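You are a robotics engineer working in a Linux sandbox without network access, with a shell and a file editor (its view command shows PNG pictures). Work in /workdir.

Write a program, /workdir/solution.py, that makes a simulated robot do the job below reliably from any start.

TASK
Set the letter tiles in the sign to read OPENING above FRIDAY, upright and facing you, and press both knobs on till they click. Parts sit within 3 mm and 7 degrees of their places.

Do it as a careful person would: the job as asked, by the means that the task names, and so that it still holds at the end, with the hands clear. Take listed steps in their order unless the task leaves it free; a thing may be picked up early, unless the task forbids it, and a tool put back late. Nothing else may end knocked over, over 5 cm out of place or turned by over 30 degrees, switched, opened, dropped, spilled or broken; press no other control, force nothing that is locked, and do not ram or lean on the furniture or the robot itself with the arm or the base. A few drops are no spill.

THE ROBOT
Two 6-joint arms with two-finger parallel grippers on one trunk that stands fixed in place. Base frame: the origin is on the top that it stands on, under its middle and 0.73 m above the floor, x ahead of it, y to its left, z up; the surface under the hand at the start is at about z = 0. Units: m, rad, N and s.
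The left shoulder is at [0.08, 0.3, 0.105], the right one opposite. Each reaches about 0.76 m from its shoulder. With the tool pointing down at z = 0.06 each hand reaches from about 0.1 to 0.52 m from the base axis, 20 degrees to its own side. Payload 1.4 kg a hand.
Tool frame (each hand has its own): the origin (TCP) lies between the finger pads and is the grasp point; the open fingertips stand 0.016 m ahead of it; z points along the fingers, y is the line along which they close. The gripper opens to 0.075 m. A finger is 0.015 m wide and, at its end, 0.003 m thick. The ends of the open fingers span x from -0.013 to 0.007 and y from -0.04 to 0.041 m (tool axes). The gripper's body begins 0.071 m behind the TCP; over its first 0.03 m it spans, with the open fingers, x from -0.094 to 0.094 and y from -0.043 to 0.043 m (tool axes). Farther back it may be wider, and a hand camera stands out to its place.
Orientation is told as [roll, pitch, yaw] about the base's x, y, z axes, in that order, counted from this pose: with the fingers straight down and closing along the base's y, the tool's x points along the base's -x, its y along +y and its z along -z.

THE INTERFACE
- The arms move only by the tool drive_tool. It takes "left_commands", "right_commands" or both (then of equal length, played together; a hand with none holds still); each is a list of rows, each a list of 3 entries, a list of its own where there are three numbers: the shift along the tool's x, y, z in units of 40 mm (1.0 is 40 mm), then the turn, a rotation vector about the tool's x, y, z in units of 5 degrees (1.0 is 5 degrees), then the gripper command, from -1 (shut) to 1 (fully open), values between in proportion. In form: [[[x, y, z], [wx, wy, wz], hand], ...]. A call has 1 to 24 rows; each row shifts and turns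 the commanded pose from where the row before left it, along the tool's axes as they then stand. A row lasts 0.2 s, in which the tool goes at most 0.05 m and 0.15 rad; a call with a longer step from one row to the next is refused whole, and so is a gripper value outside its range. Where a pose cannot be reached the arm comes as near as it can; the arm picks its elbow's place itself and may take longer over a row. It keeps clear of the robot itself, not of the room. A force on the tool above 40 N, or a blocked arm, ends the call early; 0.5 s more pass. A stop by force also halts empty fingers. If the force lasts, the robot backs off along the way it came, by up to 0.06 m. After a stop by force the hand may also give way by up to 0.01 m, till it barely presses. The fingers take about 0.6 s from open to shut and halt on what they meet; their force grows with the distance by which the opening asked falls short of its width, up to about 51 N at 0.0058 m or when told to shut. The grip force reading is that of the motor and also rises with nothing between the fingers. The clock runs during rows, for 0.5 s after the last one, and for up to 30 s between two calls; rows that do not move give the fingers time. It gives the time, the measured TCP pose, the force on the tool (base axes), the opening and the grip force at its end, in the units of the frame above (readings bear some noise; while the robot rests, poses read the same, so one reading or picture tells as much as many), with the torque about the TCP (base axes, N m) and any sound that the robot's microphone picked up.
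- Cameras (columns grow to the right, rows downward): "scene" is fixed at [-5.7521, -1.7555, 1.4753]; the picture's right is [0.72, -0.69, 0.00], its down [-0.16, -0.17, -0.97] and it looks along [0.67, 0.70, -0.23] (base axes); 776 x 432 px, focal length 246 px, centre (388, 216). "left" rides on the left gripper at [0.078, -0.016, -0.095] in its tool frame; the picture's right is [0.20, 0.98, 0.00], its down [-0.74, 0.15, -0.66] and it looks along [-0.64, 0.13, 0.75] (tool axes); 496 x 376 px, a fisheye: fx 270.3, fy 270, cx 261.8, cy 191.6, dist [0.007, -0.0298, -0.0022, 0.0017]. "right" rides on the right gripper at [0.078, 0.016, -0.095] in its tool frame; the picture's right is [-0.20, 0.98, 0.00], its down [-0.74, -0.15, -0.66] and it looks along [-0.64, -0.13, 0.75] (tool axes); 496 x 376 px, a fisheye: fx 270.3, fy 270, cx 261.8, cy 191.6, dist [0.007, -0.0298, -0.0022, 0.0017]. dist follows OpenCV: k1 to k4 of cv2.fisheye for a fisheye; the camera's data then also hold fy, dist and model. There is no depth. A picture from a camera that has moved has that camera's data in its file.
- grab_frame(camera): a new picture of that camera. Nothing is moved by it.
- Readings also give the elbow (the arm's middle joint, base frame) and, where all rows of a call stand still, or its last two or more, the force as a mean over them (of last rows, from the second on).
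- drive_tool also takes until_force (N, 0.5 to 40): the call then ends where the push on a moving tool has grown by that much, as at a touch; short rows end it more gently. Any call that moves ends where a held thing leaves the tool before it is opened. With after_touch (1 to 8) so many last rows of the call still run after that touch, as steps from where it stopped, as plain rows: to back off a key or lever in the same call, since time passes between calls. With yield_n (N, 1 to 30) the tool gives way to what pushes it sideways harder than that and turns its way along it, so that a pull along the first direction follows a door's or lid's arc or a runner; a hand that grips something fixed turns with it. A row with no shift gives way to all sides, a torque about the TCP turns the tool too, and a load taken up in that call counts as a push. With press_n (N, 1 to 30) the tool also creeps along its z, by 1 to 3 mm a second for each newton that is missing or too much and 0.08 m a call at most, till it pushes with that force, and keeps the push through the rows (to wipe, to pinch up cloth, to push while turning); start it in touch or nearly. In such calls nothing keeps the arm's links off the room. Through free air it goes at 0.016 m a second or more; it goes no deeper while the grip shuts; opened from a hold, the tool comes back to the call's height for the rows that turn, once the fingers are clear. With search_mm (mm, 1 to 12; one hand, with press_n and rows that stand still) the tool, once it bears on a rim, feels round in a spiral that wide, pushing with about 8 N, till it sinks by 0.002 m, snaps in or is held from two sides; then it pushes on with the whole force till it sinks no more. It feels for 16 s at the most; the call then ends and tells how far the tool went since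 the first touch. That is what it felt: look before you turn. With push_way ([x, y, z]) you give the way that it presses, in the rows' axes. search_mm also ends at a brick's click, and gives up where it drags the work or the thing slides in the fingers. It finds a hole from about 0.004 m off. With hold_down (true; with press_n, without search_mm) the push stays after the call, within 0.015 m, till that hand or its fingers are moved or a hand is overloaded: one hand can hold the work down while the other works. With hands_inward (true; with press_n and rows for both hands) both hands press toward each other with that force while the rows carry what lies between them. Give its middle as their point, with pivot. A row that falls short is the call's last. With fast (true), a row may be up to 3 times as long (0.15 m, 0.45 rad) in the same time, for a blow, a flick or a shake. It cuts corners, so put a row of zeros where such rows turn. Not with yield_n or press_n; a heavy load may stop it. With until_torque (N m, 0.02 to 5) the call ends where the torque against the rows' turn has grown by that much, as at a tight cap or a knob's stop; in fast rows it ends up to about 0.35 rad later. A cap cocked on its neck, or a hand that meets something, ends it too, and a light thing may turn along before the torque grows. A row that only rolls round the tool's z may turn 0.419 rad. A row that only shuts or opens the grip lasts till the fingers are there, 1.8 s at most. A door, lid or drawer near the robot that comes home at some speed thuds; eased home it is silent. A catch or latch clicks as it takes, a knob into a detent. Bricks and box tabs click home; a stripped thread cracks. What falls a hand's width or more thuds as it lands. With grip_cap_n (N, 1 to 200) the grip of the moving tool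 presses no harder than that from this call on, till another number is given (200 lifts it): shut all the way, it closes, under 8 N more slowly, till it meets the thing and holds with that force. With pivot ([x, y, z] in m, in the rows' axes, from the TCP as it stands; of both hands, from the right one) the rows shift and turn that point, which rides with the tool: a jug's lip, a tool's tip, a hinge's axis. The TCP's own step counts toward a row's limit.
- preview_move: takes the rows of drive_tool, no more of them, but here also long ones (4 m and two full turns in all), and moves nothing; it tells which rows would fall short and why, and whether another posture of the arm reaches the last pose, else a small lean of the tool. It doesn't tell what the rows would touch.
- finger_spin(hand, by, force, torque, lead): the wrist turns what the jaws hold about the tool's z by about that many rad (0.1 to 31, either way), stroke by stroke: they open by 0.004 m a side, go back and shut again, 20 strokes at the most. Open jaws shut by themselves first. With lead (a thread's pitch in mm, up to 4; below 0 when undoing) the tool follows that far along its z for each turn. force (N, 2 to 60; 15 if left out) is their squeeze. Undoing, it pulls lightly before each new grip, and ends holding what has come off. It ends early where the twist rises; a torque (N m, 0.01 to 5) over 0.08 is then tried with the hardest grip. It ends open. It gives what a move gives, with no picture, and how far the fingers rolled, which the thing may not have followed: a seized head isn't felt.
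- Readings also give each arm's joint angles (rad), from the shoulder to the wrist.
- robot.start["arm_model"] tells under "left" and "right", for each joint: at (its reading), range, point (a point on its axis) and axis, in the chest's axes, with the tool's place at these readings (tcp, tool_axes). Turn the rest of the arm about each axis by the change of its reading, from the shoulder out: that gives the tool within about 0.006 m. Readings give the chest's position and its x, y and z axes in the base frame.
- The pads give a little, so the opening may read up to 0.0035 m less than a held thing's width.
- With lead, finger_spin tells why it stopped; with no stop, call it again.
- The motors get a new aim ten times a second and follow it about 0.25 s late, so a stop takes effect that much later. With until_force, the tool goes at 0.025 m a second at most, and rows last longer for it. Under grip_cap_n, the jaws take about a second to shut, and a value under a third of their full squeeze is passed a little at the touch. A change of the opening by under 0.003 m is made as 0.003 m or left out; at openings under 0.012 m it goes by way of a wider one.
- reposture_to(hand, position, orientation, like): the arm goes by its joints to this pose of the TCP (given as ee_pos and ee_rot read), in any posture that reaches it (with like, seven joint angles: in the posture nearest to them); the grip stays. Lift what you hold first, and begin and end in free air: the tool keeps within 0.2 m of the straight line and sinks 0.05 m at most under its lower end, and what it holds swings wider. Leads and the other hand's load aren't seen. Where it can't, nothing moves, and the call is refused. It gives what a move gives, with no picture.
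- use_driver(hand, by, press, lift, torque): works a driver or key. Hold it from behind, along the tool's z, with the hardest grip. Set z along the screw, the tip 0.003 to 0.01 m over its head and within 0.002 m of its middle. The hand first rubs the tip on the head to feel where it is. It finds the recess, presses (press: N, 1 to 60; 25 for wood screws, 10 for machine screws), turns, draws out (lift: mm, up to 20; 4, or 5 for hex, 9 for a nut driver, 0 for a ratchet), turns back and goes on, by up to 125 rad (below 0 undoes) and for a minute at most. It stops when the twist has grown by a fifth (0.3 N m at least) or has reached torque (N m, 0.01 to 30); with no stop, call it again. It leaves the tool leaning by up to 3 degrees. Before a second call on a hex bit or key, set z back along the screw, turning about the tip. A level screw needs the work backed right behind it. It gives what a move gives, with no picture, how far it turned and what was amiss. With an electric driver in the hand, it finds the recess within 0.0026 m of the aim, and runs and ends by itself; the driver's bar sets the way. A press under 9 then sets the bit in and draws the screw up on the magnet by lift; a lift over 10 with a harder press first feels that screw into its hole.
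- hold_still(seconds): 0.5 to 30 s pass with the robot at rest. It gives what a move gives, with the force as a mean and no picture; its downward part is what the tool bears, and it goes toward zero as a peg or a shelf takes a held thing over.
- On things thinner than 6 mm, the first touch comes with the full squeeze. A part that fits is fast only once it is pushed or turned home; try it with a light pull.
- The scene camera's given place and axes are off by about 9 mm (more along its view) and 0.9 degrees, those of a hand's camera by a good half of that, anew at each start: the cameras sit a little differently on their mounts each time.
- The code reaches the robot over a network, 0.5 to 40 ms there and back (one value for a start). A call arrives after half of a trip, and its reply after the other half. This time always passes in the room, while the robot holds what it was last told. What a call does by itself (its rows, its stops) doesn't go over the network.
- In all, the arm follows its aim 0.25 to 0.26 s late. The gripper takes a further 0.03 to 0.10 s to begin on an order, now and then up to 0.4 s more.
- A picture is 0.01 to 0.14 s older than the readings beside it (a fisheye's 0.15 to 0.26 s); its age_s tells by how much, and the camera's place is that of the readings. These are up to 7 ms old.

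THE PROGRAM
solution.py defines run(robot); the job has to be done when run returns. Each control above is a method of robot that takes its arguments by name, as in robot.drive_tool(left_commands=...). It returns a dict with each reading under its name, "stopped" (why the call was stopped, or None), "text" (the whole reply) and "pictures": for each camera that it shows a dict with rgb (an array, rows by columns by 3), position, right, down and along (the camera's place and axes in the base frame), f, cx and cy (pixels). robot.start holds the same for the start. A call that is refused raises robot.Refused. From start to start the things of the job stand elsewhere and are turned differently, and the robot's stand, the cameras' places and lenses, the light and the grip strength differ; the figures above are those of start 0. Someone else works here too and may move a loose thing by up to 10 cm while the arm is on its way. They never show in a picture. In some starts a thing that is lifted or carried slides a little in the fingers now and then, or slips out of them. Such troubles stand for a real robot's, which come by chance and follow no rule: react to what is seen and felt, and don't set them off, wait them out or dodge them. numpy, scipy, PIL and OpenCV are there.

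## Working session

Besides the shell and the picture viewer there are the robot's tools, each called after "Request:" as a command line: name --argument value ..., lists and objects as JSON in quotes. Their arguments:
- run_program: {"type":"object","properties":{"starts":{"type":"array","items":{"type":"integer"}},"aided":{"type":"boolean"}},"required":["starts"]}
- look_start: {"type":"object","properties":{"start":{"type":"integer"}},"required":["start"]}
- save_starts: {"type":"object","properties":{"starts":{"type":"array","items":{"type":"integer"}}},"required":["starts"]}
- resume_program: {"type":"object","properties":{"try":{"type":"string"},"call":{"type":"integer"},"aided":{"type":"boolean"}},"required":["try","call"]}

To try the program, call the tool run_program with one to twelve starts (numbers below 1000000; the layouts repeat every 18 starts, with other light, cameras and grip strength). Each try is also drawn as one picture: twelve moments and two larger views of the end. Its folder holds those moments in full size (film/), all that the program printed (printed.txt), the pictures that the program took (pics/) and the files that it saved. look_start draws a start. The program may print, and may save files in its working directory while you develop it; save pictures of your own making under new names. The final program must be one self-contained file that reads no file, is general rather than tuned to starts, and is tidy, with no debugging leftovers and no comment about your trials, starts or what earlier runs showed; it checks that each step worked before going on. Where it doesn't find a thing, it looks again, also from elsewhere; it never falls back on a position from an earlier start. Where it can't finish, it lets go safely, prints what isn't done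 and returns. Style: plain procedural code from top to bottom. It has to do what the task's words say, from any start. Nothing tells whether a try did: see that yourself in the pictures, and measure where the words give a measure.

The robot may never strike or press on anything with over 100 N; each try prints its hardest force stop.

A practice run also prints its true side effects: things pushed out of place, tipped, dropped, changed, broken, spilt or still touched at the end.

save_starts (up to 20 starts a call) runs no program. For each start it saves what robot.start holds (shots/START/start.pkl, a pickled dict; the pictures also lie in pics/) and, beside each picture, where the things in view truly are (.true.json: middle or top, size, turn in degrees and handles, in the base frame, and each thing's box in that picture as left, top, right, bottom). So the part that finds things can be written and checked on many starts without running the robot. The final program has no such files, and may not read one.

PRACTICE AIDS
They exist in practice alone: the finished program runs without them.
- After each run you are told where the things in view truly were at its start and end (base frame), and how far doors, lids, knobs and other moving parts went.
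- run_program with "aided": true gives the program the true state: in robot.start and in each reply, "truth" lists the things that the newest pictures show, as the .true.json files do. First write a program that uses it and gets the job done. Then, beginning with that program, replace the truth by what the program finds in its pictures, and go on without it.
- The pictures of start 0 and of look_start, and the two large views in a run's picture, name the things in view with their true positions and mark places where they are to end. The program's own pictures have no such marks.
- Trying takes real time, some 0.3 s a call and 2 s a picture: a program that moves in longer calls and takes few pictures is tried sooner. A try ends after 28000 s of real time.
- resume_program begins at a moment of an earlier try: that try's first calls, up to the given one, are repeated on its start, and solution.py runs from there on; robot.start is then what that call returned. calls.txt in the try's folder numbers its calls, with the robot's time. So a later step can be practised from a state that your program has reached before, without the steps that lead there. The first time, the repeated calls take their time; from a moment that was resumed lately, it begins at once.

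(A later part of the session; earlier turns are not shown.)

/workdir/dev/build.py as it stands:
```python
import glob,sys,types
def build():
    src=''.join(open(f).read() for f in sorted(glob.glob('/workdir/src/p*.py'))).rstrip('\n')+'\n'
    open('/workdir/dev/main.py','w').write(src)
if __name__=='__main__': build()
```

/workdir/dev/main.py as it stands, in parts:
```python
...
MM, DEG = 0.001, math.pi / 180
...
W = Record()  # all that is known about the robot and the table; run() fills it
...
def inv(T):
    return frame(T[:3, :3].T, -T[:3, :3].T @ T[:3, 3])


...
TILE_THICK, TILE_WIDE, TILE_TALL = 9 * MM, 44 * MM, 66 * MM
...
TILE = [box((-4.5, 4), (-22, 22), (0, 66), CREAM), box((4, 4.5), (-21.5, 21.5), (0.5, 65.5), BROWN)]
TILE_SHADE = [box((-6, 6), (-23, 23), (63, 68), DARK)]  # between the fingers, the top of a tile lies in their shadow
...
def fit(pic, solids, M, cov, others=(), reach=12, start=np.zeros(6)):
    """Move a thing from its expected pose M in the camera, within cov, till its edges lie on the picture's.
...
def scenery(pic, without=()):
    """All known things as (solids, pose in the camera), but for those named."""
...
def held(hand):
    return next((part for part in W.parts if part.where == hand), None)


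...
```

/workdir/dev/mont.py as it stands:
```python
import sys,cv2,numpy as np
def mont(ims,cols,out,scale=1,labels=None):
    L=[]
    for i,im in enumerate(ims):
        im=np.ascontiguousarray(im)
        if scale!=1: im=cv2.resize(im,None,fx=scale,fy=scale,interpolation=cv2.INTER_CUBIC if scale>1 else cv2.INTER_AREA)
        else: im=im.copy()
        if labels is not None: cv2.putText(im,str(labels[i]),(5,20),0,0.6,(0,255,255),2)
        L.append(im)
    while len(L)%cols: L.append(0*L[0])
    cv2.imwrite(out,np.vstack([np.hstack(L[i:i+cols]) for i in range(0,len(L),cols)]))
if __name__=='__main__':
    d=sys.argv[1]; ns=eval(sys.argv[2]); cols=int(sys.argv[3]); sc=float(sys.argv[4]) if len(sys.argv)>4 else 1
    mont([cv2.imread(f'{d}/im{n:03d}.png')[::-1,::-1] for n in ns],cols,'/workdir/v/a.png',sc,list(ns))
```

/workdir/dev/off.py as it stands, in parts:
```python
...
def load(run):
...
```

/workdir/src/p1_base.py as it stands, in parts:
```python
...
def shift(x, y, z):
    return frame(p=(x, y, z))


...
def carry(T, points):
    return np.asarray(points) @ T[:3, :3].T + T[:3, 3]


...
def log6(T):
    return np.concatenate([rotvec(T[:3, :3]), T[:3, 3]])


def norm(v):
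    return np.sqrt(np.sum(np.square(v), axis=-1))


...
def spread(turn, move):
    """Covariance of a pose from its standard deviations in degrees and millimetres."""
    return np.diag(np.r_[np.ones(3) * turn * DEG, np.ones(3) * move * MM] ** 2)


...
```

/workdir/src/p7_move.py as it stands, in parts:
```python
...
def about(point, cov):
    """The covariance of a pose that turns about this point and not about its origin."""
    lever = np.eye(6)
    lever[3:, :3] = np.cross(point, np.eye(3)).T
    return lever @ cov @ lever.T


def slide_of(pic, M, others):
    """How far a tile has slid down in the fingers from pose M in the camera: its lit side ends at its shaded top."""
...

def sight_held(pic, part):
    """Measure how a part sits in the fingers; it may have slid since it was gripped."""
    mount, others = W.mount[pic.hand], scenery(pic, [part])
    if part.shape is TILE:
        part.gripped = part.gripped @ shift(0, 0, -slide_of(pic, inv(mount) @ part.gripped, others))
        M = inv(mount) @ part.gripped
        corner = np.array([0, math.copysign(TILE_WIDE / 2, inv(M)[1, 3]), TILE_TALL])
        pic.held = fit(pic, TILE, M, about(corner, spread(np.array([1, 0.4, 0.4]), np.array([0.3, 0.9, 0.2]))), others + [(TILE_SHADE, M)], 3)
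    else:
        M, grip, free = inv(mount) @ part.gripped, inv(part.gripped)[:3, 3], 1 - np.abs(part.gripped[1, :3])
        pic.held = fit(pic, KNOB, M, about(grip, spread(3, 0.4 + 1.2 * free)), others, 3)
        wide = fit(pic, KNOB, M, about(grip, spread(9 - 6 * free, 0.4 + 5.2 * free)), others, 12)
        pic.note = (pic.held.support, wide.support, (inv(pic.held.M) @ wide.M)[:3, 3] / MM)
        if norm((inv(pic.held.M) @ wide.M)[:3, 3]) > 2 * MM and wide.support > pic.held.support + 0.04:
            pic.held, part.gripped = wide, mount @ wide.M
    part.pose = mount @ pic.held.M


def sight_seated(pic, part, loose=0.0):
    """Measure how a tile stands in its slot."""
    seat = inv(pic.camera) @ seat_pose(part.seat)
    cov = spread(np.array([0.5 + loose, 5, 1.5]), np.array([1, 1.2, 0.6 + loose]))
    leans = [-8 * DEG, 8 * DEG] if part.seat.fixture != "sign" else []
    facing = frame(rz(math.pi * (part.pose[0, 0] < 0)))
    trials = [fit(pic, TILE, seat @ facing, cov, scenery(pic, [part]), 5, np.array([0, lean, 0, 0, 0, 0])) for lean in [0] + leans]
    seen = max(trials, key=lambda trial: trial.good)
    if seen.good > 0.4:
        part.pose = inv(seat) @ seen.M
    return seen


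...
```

```bash
cd /workdir/dev; cat > t48.py <<'E'
from off import *
D=pickle.load(open('/tmp/held.pkl','rb'))
for r,a,b in (('134',270,316),('135',255,276),('138',280,310),('135',280,304)):
  for d in D:
    if d['run'].endswith(r) and a<=d['n']<=b: print(r,d['n'],d['name'],'F'*d['first'],'L'*d['last'],np.round(d['note'],2),d['errs'] and np.round(d['errs'],1).ravel(),(log6(inv(d['old'])@d['pose'])/([DEG]*3+[MM]*3)).round(1),round(d['good'],2),d['count'])
E
python3 t48.py; grep -v "   move" ../runs/018_start134/log.txt | awk '$1>=270 && $1<=316' | cut -c1-200; cat zoom2.py
```

```text
134 270 tile E   [0.5  1.46 0.24] [ 1.9 -1.2  2.1  1.7 -1.9  0.3] [-8.7  0.2 -0.  -0.1 -4.4  2.2] 0.73 190
134 272 tile E   [1.   1.85 0.28] [ 1.9 -1.8  2.4  1.9 -2.4  0.9] [-8.5  0.4  0.1 -0.3 -4.1  1.9] 0.93 191
134 275 tile E   [0.5  1.71 0.33] [ 1.5 -1.5  2.8  1.4 -2.1  1. ] [-8.4  0.3  0.1 -0.2 -4.   2.1] 0.9 191
134 277 tile E   [1.   1.74 0.29] [ 1.6 -1.6  1.9  1.5 -2.1  0.4] [-8.5  0.3  0.  -0.2 -4.2  1.8] 0.9 191
134 282 tile E   [0.5  1.37 0.32] [ 1.7 -1.4  3.5  1.4 -2.2  1.8] [-8.5  0.2 -0.  -0.1 -4.1  2.1] 0.71 191
134 284 tile E   [0.75 1.45 0.54] [ 1.5 -1.6  2.4  1.3 -2.3  0.6] [-8.4  0.2 -0.1 -0.1 -4.3  2.1] 0.65 190
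134 290 tile E  L [0.75 1.42 0.39] [ 1.8 -0.9  2.8  1.6 -1.5  1.1] [-8.3  0.3 -0.  -0.1 -4.2  2.1] 0.7 164
134 300 tile E F  [-0.5   2.    0.28] [ 1.1 -0.9  1.3  1.  -1.   0.1] [-0.   0.1 -0.1  0.   0.   1.2] 0.93 71
134 303 tile E   [0.25 2.04 0.22] [ 1.6 -2.4  1.6  1.7 -2.4 -0.1] [-0.1  0.1 -0.   0.   0.   1.7] 1.0 107
134 306 tile E   [1.   1.76 0.23] [ 0.8 -3.8 -0.6  0.7 -3.6 -1. ] [-0.1 -0.1 -0.   0.2 -0.4  0.4] 1.0 68
134 309 tile E   [0.75 1.69 0.24] [ 1.6 -2.9 -0.   1.3 -2.7 -0.7] [ 0.2 -0.  -0.3  0.3 -0.2  0.7] 0.77 60
134 311 tile E   [0.75 1.71 0.26] [ 1.2 -4.  -1.3  1.2 -3.6 -1.7] [-0.2 -0.  -0.   0.1 -0.6  0.4] 0.87 60
134 315 tile E  L [0.5  2.39 0.19] [ 1.2 -3.7 -0.5  1.  -2.7 -1.3] [-0.1  0.1 -0.1  0.1 -1.   0.8] 0.17 6
135 264 tile I F  [-0.75  0.89  0.1 ] [-8.3  3.   0.1 -8.5  2.7 -1.5] [ 0.3 -0.  -0.   0.1  0.5  1.6] 0.93 69
135 268 tile I   [1.75 1.29 0.07] [-12.3   0.6  -1.4 -12.7  -1.   -7.4] [ 7.1 -0.6 -0.1  0.8  4.8  6.4] 0.73 103
135 270 tile I   [0.75 1.29 0.05] [-11.5   0.7  -1.5 -12.   -0.3  -7.5] [ 7.1 -0.6 -0.2  0.8  4.4  6.3] 0.86 104
135 274 tile I  L [1.   1.3  0.14] [-11.3   1.1  -1.5 -11.7   0.6  -7.5] [ 7.2 -0.5 -0.1  0.7  4.7  6.2] 0.91 95
138 290 tile I F  [0.75 1.09 0.14] [12.7  1.   0.2 12.7  1.   0.2] [-0.  0.  0.  0. -0.  0.] 0.21 28
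138 293 tile I   [5.25 1.03 0.25] [12.3  1.9  1.6 12.2  2.6  1.5] [-0.7 -0.   0.   0.1 -1.1  0.1] 0.96 121
138 296 tile I   [0.75 1.02 0.18] [12.9  0.2  1.7 12.9  0.6  1.7] [-0.4 -0.  -0.   0.  -0.6 -0.1] 0.78 137
138 300 tile I  L [0.75 0.65 0.12] [12.9  1.   0.7 12.9  1.5  1. ] [-0.6 -0.   0.   0.  -0.8 -0.3] 0.74 93
138 309 tile G F  [3.25 0.46 0.19] [14.   1.1  0.6 13.8  1.1  3.1] [ 0.  -0.2  0.   0.3  0.1 -2.5] 0.0 10
135 285 tile D F  [-0.75  2.48  0.31] [-12.6  -0.2  -0.3 -12.4   0.5  -1.8] [-0.2  0.1  0.1  0.  -0.9  1.4] 0.85 173
135 288 tile D   [4.25 2.42 0.27] [-12.1   0.6  -2.7 -12.    1.2  -1. ] [-0.2  0.1  0.2 -0.  -0.7 -1.7] 0.82 207
135 291 tile D   [0.5  2.3  0.22] [-12.3   0.6  -3.8 -12.1   1.2  -2.1] [-0.3  0.   0.2  0.1 -1.  -1.6] 0.82 209
135 297 tile D   [1.   2.35 0.28] [-12.2   1.4  -5.  -12.1   2.   -3.2] [-0.2  0.   0.2  0.  -0.8 -1.7] 0.88 207
135 299 tile D   [0.5  2.16 0.25] [-12.7   0.   -4.4 -12.5   0.6  -2.8] [-0.2  0.1  0.2  0.  -0.9 -1.5] 0.89 204
135 303 tile D  L [1.   2.47 0.28] [-11.8   2.2  -4.8 -11.6   2.9  -3.1] [-0.2  0.   0.2  0.  -0.8 -1.7] 0.92 177
 270   blocked 5.92 0.00
 272 seat right tile E right 1.1 [2.0 1.2 17.7] [5.8 -0.3 -0.1] 0.72 0.95 0.29 0.29 [-0.42 0.03 0.01] [-0.01 -0.18 0.00]
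 272   hover [1.1 2.0 1.2 0.2] [5.8 -0.3 -0.1 2.0 1.2 17.7]
 273   hover [0.95 0.89 0.40 0.63] [6.6 0.2 0.0 -0.0 4.2 16.5]
 274   entered [1.4 -0.0 11.0] [3.7 -0.7 -0.0] [2.5 -1.9 5.9]
 275   blocked 11.32 0.00
 277 seat right tile E right 1.1 [-1.8 0.3 19.3] [6.0 -0.0 -0.2] 0.69 0.91 0.28 0.28 [-0.52 0.03 0.04] [0.10 0.91 0.57]
 277   hover [1.0 2.7 2.8 0.0] [6.0 -0.0 -0.2 -1.8 0.3 19.3]
 278   hover [0.2 0.2 1.9 0.7] [6.7 -0.1 -0.2 -0.8 2.9 18.7]
 279   entered [0.2 -1.5 8.0] [3.2 -0.3 0.1] [1.1 -2.5 2.8]
 280   pushed [-0.1 1.1 0.3 0.1 -2.0 6.5] [-2.0 0.6 4.9]
 281   pushed [-0.4 1.8 -0.2 -0.2 -2.0 5.1] [-2.8 1.7 9.1]
 282   blocked 5.53 0.00
 284 seat right tile E right 1.1 [1.7 -3.8 16.8] [-6.0 0.0 -0.3] 0.54 0.92 0.21 0.23 [-1.1 0.0 0.0] [0.07 0.12 0.33]
 284   hover [1.8 0.5 0.0 0.0] [-6.0 0.0 -0.3 1.7 -3.8 16.8]
 285   hover [1.6 0.1 0.1 0.1] [-6.1 0.1 -0.3 -1.5 -3.3 16.9]
 286   hover [1.6 0.1 0.1 0.1] [-6.1 0.1 -0.3 -1.5 -3.3 16.9]
 287   hover [1.9 1.1 0.8 0.3] [-6.3 -0.6 -0.3 1.7 -4.3 17.7]
 289   entered [0.4 1.3 2.9] [-3.0 0.3 -0.2] [-2.4 2.8 -2.1]
 293 left tile E [-0.25 0.20 0.05] [0.10 0.09 -0.37] 0.84
 293 PRINT tile E: from right 1.1 to sign 1.3 with the right hand
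 296 pick right tile E [-2.0 1.7 -0.3] 0.80 0.38 [0.07 0.26 0.23]
 298 pick right tile E [-1.5 1.0 -2.0] 0.77 0.31
 303 seat right tile E sign 1.3 [-0.9 0.5 75.6] [0.1 -6.1 -0.1] 0.70 0.73 0.34 0.33 [-2.1 0.1 0.0] [-0.1 -1.2 -0.1]
 306 seat right tile E sign 1.3 [1.5 -0.2 26.7] [-5.3 -0.2 -0.3] 0.53 0.67 0.26 0.24 [0.01 0.04 -0.02] [0.0 0.7 2.5]
 306   hover [1.6 2.5 5.6 0.7] [-5.3 -0.2 -0.3 1.5 -0.2 26.7]
 307   hover [0.49 0.93 0.36 0.42] [-6.4 0.8 -0.3 0.4 -2.3 21.7]
 308   entered [0.2 -1.1 16.1] [-3.2 -1.1 -0.3] [2.7 2.4 3.8]
 309   blocked 16.11 0.00
 311 seat right tile E sign 1.3 [-0.1 -5.3 22.6] [-7.7 0.1 -0.6] 0.43 0.64 0.27 0.30 [-1.6 -0.0 -0.0] [0.1 -0.7 -1.9]
 311   hover [0.28 0.41 0.48 0.34] [-7.7 0.1 -0.6 -0.1 -5.3 22.6]
 312   entered [0.9 0.8 9.9] [-4.0 -0.2 0.0] [2.6 2.9 0.6]
 313   pushed [0.6 -0.7 -0.0 0.8 -0.1 3.3] [2.5 2.9 1.8]
 314   pushed [0.6 -0.6 0.0 0.2 0.6 2.5] [-2.3 -0.1 5.6]
from rv import *
ims=[]; k=2; cache={}
for run,n in eval(sys.argv[1]):
    if run not in cache: cache[run]=load_run(run)
    calls,looks=cache[run]
    held=lambda m: any(p[2]==looks[m]['hand'] for p in looks[m]['parts'])
    ks=sorted(looks); i=ks.index(n)
    while held(ks[i-1]): i-=1
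    col=[]
    for m in (ks[i],n):
        pic=pic_of(calls,looks,m); x0,y0,w,h=(185 if pic.hand=='left' else 190),110,90,210
        raw=cv2.resize((255*(pic.image[...,::-1]/255.)**0.7).astype(np.uint8),None,fx=k,fy=k,interpolation=cv2.INTER_CUBIC)
        p=[p for p in W.parts if p.where==pic.hand][0]
        ov=draw(pic,[(p.shape,inv(W.mount[pic.hand])@p.pose)],k,scenery(pic)[:1])
        col.append(np.hstack([label(raw[y0*k:(y0+h)*k,x0*k:(x0+w)*k].copy(),f'{run[-3:]} {m}'),ov[y0*k:(y0+h)*k,x0*k:(x0+w)*k]]))
    ims.append(np.hstack(col))
while len(ims)%2: ims.append(ims[0]*0)
cv2.imwrite('/tmp/v.png',np.vstack([np.hstack(ims[i:i+2]) for i in range(0,len(ims),2)]))
```

```bash
cd /workdir/dev; python3 zoom2.py "[('018_start135',268),('018_start135',274),('018_start134',270),('018_start138',293)]"; grep -v "   move" ../runs/018_start134/log.txt | awk '$1>=245 && $1<=270' | cut -c1-200;  grep -v "   move" ../runs/018_start135/log.txt | awk '$1>=258 && $1<=278' | cut -c1-200
```

```text
 245 pick right tile E [0.02 -0.09 -0.49] 0.72 0.35
 250 seat right tile E sign 1.3 [0.8 4.5 75.3] [8.3 -6.5 0.5] 0.70 0.62 0.29 0.33 [8.7 -0.1 0.0] [0.1 4.1 -3.1]
 250 PRINT the right arm does not reach slot sign 1.3; trying anew
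 253 seat right tile E right 1.1 [-0.0 -2.1 77.5] [0.0 -1.8 -0.1] 0.78 0.97 0.26 0.25 [0.57 0.01 -0.02] [0.1 1.2 0.4]
 255 seat right tile E right 1.1 [-3.0 1.4 19.0] [6.2 0.5 -0.5] 0.71 0.95 0.28 0.27 [-0.45 0.06 0.05] [0.1 1.3 0.7]
 255   hover [3.2 1.6 2.4 0.2] [6.2 0.5 -0.5 -3.0 1.4 19.0]
 256   hover [0.9 1.2 0.5 0.7] [6.7 0.3 0.0 0.9 2.1 16.2]
 257   entered [0.0 -3.2 7.8] [3.2 -0.2 -0.1] [2.0 -1.4 4.1]
 258   pushed [-1.5 -0.8 -0.2 0.4 -3.4 6.3] [1.5 -1.2 5.9]
 259   pushed [-1.3 -0.7 -0.3 0.2 -3.6 5.5] [-2.0 2.7 7.4]
 260   blocked 6.15 0.00
 262 seat right tile E right 1.1 [0.6 4.4 19.4] [7.8 -0.4 -0.1] 0.75 0.95 0.28 0.28 [0.41 -0.02 -0.02] [0.03 0.60 0.08]
 262   hover [0.6 1.2 2.0 0.2] [7.8 -0.4 -0.1 0.6 4.4 19.4]
 263   entered [1.6 -4.2 11.0] [4.0 -1.0 -0.2] [1.9 -2.0 5.5]
 264   blocked 11.38 0.00
 266 seat right tile E right 1.1 [0.6 5.2 17.6] [8.2 -0.1 -0.1] 0.76 0.95 0.27 0.26 [0.00 0.01 -0.02] [0.06 0.93 0.23]
 266   hover [0.62 0.54 0.14 0.19] [8.2 -0.1 -0.1 0.6 5.2 17.6]
 267   entered [-0.7 -3.8 8.0] [3.9 -0.3 -0.4] [2.5 -1.6 3.2]
 268   pushed [-1.5 -0.7 0.0 -1.1 -4.6 5.8] [0.4 -1.7 4.1]
 269   pushed [-1.3 -0.7 0.1 -0.4 -3.9 4.7] [-3.1 1.3 7.0]
 270   blocked 5.92 0.00
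 261 pick right tile I [4.5 -2.0 2.8] 0.95 0.32
 262 pick right tile I [-0.1 0.5 -1.2] 0.95 0.32
 268 seat right tile I sign 2.3 [-2.1 -5.5 70.8] [-8.5 0.1 0.4] 0.53 0.92 0.22 0.35 [-7.0 0.7 0.2] [-0.8 -5.6 -5.8]
 270 seat right tile I sign 2.3 [-1.2 -3.2 23.7] [-6.1 0.5 0.1] 0.77 0.96 0.36 0.36 [-0.05 0.00 0.00] [0.00 0.00 -0.06]
 270   hover [1.3 0.2 2.3 0.1] [-6.1 0.5 0.1 -1.2 -3.2 23.7]
 271   hover [0.1 0.0 1.2 0.5] [-6.5 0.6 0.2 0.0 -3.2 22.6]
 272   entered [0.5 -0.1 8.9] [-3.7 -0.2 0.1] [1.8 1.0 0.7]
 273   pushed [0.11 -0.21 -0.03 0.15 -0.11 0.83] [1.7 1.8 2.9]
 277 left tile I [-0.10 -0.01 -0.61] [-0.4 1.2 0.2] 0.99
 277 PRINT tile D: from left 1.1 to left 2.3 with the left hand
```

View /tmp/v.png

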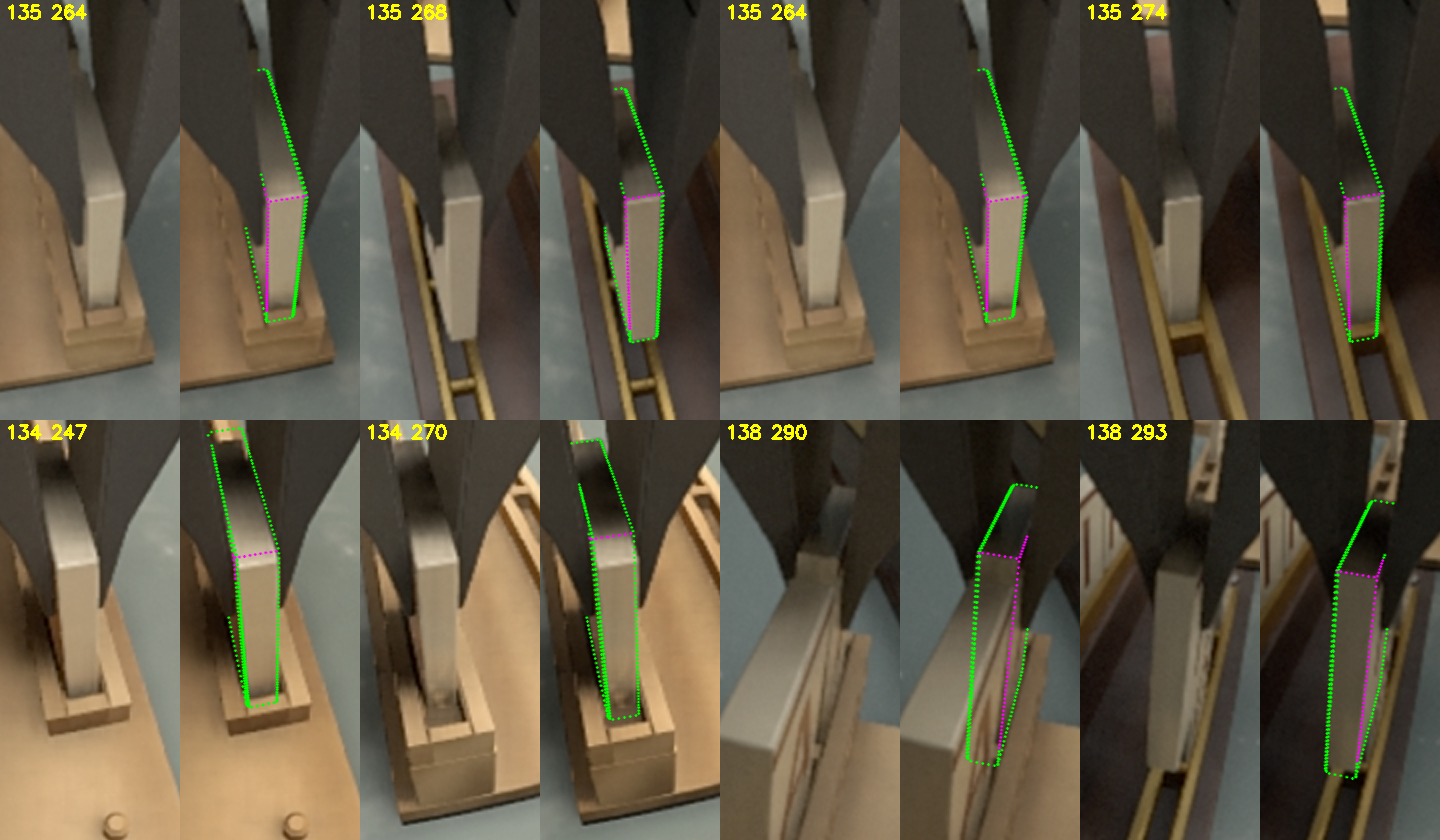

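```bash
cd /workdir; python3 - <<'E'
p='/workdir/src/p7_move.py'; s=open(p).read()
a=s.index('def sight_held('); b=s.index('def sight_seated(')
s=s[:a]+'''def sight_held(pic, part):
    """Measure how a part sits in the fingers; it may have slid down and turned about the grip."""
    mount, others = W.mount[pic.hand], scenery(pic, [part])
    if part.shape is TILE:
        part.gripped = part.gripped @ shift(0, 0, -slide_of(pic, inv(mount) @ part.gripped, others))
    M, grip, free = inv(mount) @ part.gripped, carry(inv(part.gripped), (0, 0, 0.011)), 1 - np.abs(part.gripped[1, :3])
    if part.shape is TILE:
        eye = inv(M)[:3, 3]
        corner = np.array([0, math.copysign(TILE_WIDE / 2, eye[1]), TILE_TALL])
        pivot = corner + (eye - corner) * (grip[2] - corner[2]) / (eye[2] - corner[2])
        narrow = about(corner, spread(np.array([1, 0.4, 0.4]), np.array([0.3, 0.9, 0.2])))
        wide = narrow + about(pivot * (0, 1, 1), spread(np.array([6, 0, 0]), 0))
        others.append((TILE_SHADE, M))
    else:
        narrow, wide = about(grip, spread(3, 0.4 + 1.2 * free)), about(grip, spread(9 - 6 * free, 0.4 + 5.2 * free))
    pic.held, slid = fit(pic, part.shape, M, narrow, others, 3), fit(pic, part.shape, M, wide, others, 12)
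    pic.note = (pic.note if part.shape is TILE else ()) + (pic.held.support, slid.support, log6(inv(pic.held.M) @ slid.M) / ([DEG] * 3 + [MM] * 3))
    if norm((inv(pic.held.M) @ slid.M)[:3, 3]) > 2 * MM and slid.support > pic.held.support + 0.04:
        pic.held, part.gripped = slid, mount @ slid.M
    part.pose = mount @ pic.held.M


'''+s[b:]
open(p,'w').write(s)
E
cd dev; time python3 t46.py '018*'; cat > t47.py <<'E'
from off import *
D=pickle.load(open('/tmp/held.pkl','rb'))
for k,name in enumerate(('old','new')):
    o=np.array([d['offs'][k] for d in D if d['last']])/([DEG]*3+[MM]*3)
    print(name,'seated mean',o.mean(0),'sd',o.std(0),'max',abs(o).max(0))
    e=np.array([d['errs'][k] for d in D if d['errs']])
    print(name,'truth mean',e.mean(0),'sd',e.std(0),'max',abs(e).max(0))
for d in D:
    n=d['note']
    if norm(n[5][3:])>2 and n[4]>n[3]+0.01: print(d['run'][-3:],d['n'],d['name'],'first'*d['first'],'last'*d['last'],np.round(n[:5],2),n[5].round(1),d['errs'] and d['errs'][1].round(1),d['count'])
print(sum(norm(d['note'][5][3:])>2 for d in D))
E
python3 t47.py
```

```text
old seated mean [-0.139  0.009  0.053 -0.136  0.23   1.004] sd [0.842 1.029 0.36  0.431 1.379 1.625] max [ 4.217  2.574  0.936  1.474  5.045 12.392]
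old truth mean [ 4.867  0.065 -0.088] sd [8.693 3.644 2.418] max [17.918  8.97  17.366]
new seated mean [-0.138 -0.021  0.054 -0.081  0.1    1.119] sd [1.329 1.022 0.379 0.441 0.971 1.293] max [11.32   2.414  0.991  1.535  3.64   5.141]
new truth mean [4.841 0.137 0.377] sd [8.731 3.372 1.042] max [17.866  8.178  6.549]
126 135 tile Y first  [-0.25  1.57  0.59  0.3   0.31] [ 3.6 -0.2  0.   0.2  2.9  0.2] [14.6  6.4  1.1] 145
126 279 tile I first  [0.75 1.97 0.13 0.38 0.4 ] [ 2.9 -0.3 -0.   0.3  2.4 -0. ] [13.5  4.9 -0.3] 104
126 365 tile A   [0.75 2.21 0.16 0.26 0.27] [ 5.   0.1 -0.  -0.1  4.5  0.3] [15.4  3.8  1.6] 29
126 444 tile A first  [0.75 3.22 0.14 0.38 0.4 ] [ 4.4 -0.2  0.   0.2  3.3 -1.5] [15.1  5.6  0.5] 106
126 477 tile G   [0.75 2.13 0.2  0.29 0.32] [-2.8  0.  -0.   0.  -2.5 -0.3] [15.1  5.5  0.6] 62
127 161 tile A  last [0.75 2.71 0.38 0.44 0.45] [-2.5 -0.3 -0.   0.3 -2.   0. ] [13.  -3.8 -0.8] 179
127 172 tile A first  [0.75 1.57 0.31 0.23 0.25] [-2.8 -0.2  0.   0.1 -2.4 -0.1] [10.8 -6.9  0.2] 104
128 70 tile P first  [0.75 3.04 0.2  0.3  0.32] [ 2.8 -0.1  0.   0.1  2.1 -1. ] [-5.4 -1.3  0.6] 108
128 147 tile E first  [-0.25  1.61  0.29  0.32  0.34] [ 3.1 -0.3  0.   0.3  2.7  0.2] [-8.9  1.8 -0.1] 168
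128 246 tile N first  [0.75 1.69 0.18 0.12 0.14] [-3.1  0.  -0.  -0.1 -2.4 -1. ] [ 2.2 -4.7  0.3] 38
128 266 tile D first  [0.75 1.33 0.11 0.28 0.29] [-3.1 -0.1 -0.   0.1 -2.5 -0.6] [ 4.6 -4.9  0.2] 99
129 153 tile N   [1.25 1.84 0.27 0.31 0.33] [-2.8 -0.1 -0.   0.1 -2.2 -0.6] [6.1 0.8 0.3] 155
131 74 tile P first  [-0.75  2.12  0.4   0.18  0.19] [-2.6 -0.  -0.   0.  -2.3 -0. ] [4.8 1.4 0.2] 145
131 113 tile F first  [0.5  2.55 0.17 0.31 0.32] [ 2.7 -0.2 -0.   0.2  2.4  0.1] [3.5 2.4 2.1] 124
131 173 tile E first  [0.75 2.3  0.29 0.39 0.41] [ 3.9 -0.2 -0.   0.3  2.9  0.4] [3.8 2.4 0.3] 157
131 305 tile N   [0.75 1.7  0.29 0.31 0.33] [ 2.9 -0.  -0.   0.   2.5  0.1] [ 2.5 -0.3  0.1] 61
133 131 tile F first  [1.   1.57 0.19 0.25 0.27] [ 2.5  0.  -0.  -0.   2.  -0. ] [15.7  4.2  1.2] 109
133 193 tile E first  [3.5  1.64 0.22 0.31 0.33] [ 3.6 -0.1 -0.   0.1  3.1 -0. ] [16.5  5.4  2.8] 130
133 262 tile E first  [1.25 0.98 0.16 0.3  0.32] [ 2.8 -0.1 -0.   0.   2.4 -0.3] [16.   4.9  1.5] 132
134 118 tile F  last [0.75 2.86 0.39 0.35 0.36] [ 3.2 -0.3  0.   0.2  2.4  0.4] [ 0.3 -4.3 -0.8] 134
135 268 tile I   [1.75 1.29 0.07 0.31 0.43] [-6.2  0.5  0.1 -0.7 -4.6 -0.7] [-12.3   0.1  -6.5] 108
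135 291 tile D   [0.5  2.3  0.22 0.44 0.49] [ 2.3  0.3 -0.  -0.3  2.1  0.1] [-12.2   0.5  -2.3] 209
135 366 tile G   [0.75 2.1  0.25 0.24 0.36] [-3.6 -0.  -0.   0.3 -2.3 -0.5] [-13.1  -2.7   2.9] 151
135 373 tile G   [1.   1.36 0.19 0.38 0.41] [-2.8 -0.1 -0.   0.  -2.3 -0.4] [-11.5  -2.7  -0.5] 57
135 379 tile G   [0.75 1.43 0.3  0.38 0.39] [-3.2 -0.1 -0.   0.1 -2.7 -0.4] [-11.2  -2.2  -0.9] 61
136 265 tile R first  [-0.5   2.18  0.24  0.38  0.4 ] [-3.5  0.  -0.   0.1 -2.3  0.2] [-5.3 -5.9 -0.5] 127
136 296 tile R  last [0.5  2.62 0.46 0.15 0.17] [ 2.5 -0.   0.  -0.   2.1 -0.5] [-3.6 -3.3  0.4] 10
136 307 tile Y first  [1.25 1.48 0.25 0.36 0.38] [ 2.9 -0.2 -0.   0.1  2.2  0.2] [-2.4 -1.6  0.8] 166
136 367 tile N   [0.75 1.68 0.2  0.41 0.45] [-3.5 -0.3 -0.   0.4 -3.4 -1. ] [-4.  -1.6  0.6] 146
85
real	1m39.220s
user	1m38.835s
sys	0m0.540s
```

```bash
cd /workdir; python3 - <<'E'
p='/workdir/src/p7_move.py'; s=open(p).read()
s=s.replace('''        pivot = corner + (eye - corner) * (grip[2] - corner[2]) / (eye[2] - corner[2])
''','''        square = np.cross(eye - corner, (1, 0, 0))
''').replace("about(pivot * (0, 1, 1), spread","about(corner + square * (grip[2] - corner[2]) / square[2], spread")
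open(p,'w').write(s)
E
cd dev; time python3 t46.py '018*'; sed -i 's/n\[4\]>n\[3\]+0.01/n[4]>n[3]+0.025/' t47.py; python3 t47.py;  python3 zoom2.py "[('018_start135',366),('018_start135',291),('018_start136',367),('018_start126',477)]"
```

```text
old seated mean [-0.139  0.009  0.053 -0.136  0.23   1.004] sd [0.842 1.029 0.36  0.431 1.379 1.625] max [ 4.217  2.574  0.936  1.474  5.045 12.392]
old truth mean [ 4.867  0.065 -0.088] sd [8.693 3.644 2.418] max [17.918  8.97  17.366]
new seated mean [-0.09  -0.025  0.054 -0.071  0.153  1.14 ] sd [1.495 1.026 0.378 0.435 1.088 1.312] max [11.32   2.414  0.991  1.518  4.123  5.194]
new truth mean [4.838 0.128 0.385] sd [8.735 3.385 0.983] max [17.866  8.178  3.725]
127 132 tile P first  [0.75 3.91 0.16 0.21 0.25] [ 4.4  0.1 -0.  -0.2  3.7  2.4] [ 8.4 -5.6 -2.1] 65
127 139 tile P   [0.75 3.79 0.38 0.29 0.33] [-2.6 -0.1 -0.   0.1 -1.6 -1.6] [11.3 -6.6 -1.1] 143
127 350 tile R  last [0.75 2.85 0.48 0.43 0.47] [-2.1 -0.2  0.   0.2 -1.6 -1.7] [11.9 -4.4  0.4] 168
127 369 tile N  last [0.5  2.12 0.2  0.12 0.14] [ 2.3  0.1 -0.  -0.2  2.   1.6] [10.5 -4.5 -0.2] 6
128 188 tile Y first  [-0.5   2.06  0.44  0.28  0.32] [ 2.2 -0.2 -0.   0.2  1.9 -1.5] [-5.7 -0.6  0.1] 180
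129 251 tile G   [0.5  0.87 0.12 0.36 0.39] [ 2.5 -0.1 -0.   0.1  2.1 -1.6] [5.4 1.9 0.5] 68
129 282 tile G   [0.75 2.43 0.29 0.27 0.31] [-2.2 -0.  -0.1  0.2 -1.7 -1.7] [5.7 3.7 1. ] 81
134 188 tile I first  [0.75 2.41 0.25 0.24 0.3 ] [ 2.2 -0.   0.   0.   1.9 -1.5] [ 1.4 -2.6  1.6] 16
135 268 tile I   [1.75 1.29 0.07 0.31 0.51] [-6.8  0.6  0.2 -0.9 -5.3 -6.4] [-12.2   0.6  -0.8] 114
135 370 tile G   [0.75 1.79 0.15 0.23 0.35] [-2.6  0.1 -0.1  0.  -1.2  1.7] [-12.1  -4.8   0. ] 159
135 434 tile R   [0.75 2.55 0.54 0.26 0.32] [-3.3 -0.1 -0.   0.1 -2.2  1.7] [-12.9  -2.5   0.2] 169
136 296 tile R  last [0.5  2.62 0.46 0.15 0.2 ] [ 6.1 -0.  -0.   0.   5.   3.6] [-3.6 -4.8 -3. ] 26
136 307 tile Y first  [1.25 1.48 0.25 0.36 0.39] [ 2.9 -0.2 -0.   0.2  2.3 -2.3] [-2.4 -1.6  0.8] 166
136 367 tile N   [0.75 1.68 0.2  0.41 0.45] [-3.6 -0.3 -0.   0.4 -3.4 -1.8] [-4.  -1.6  1.4] 148
125
real	1m44.341s
user	1m43.827s
sys	0m0.565s
```

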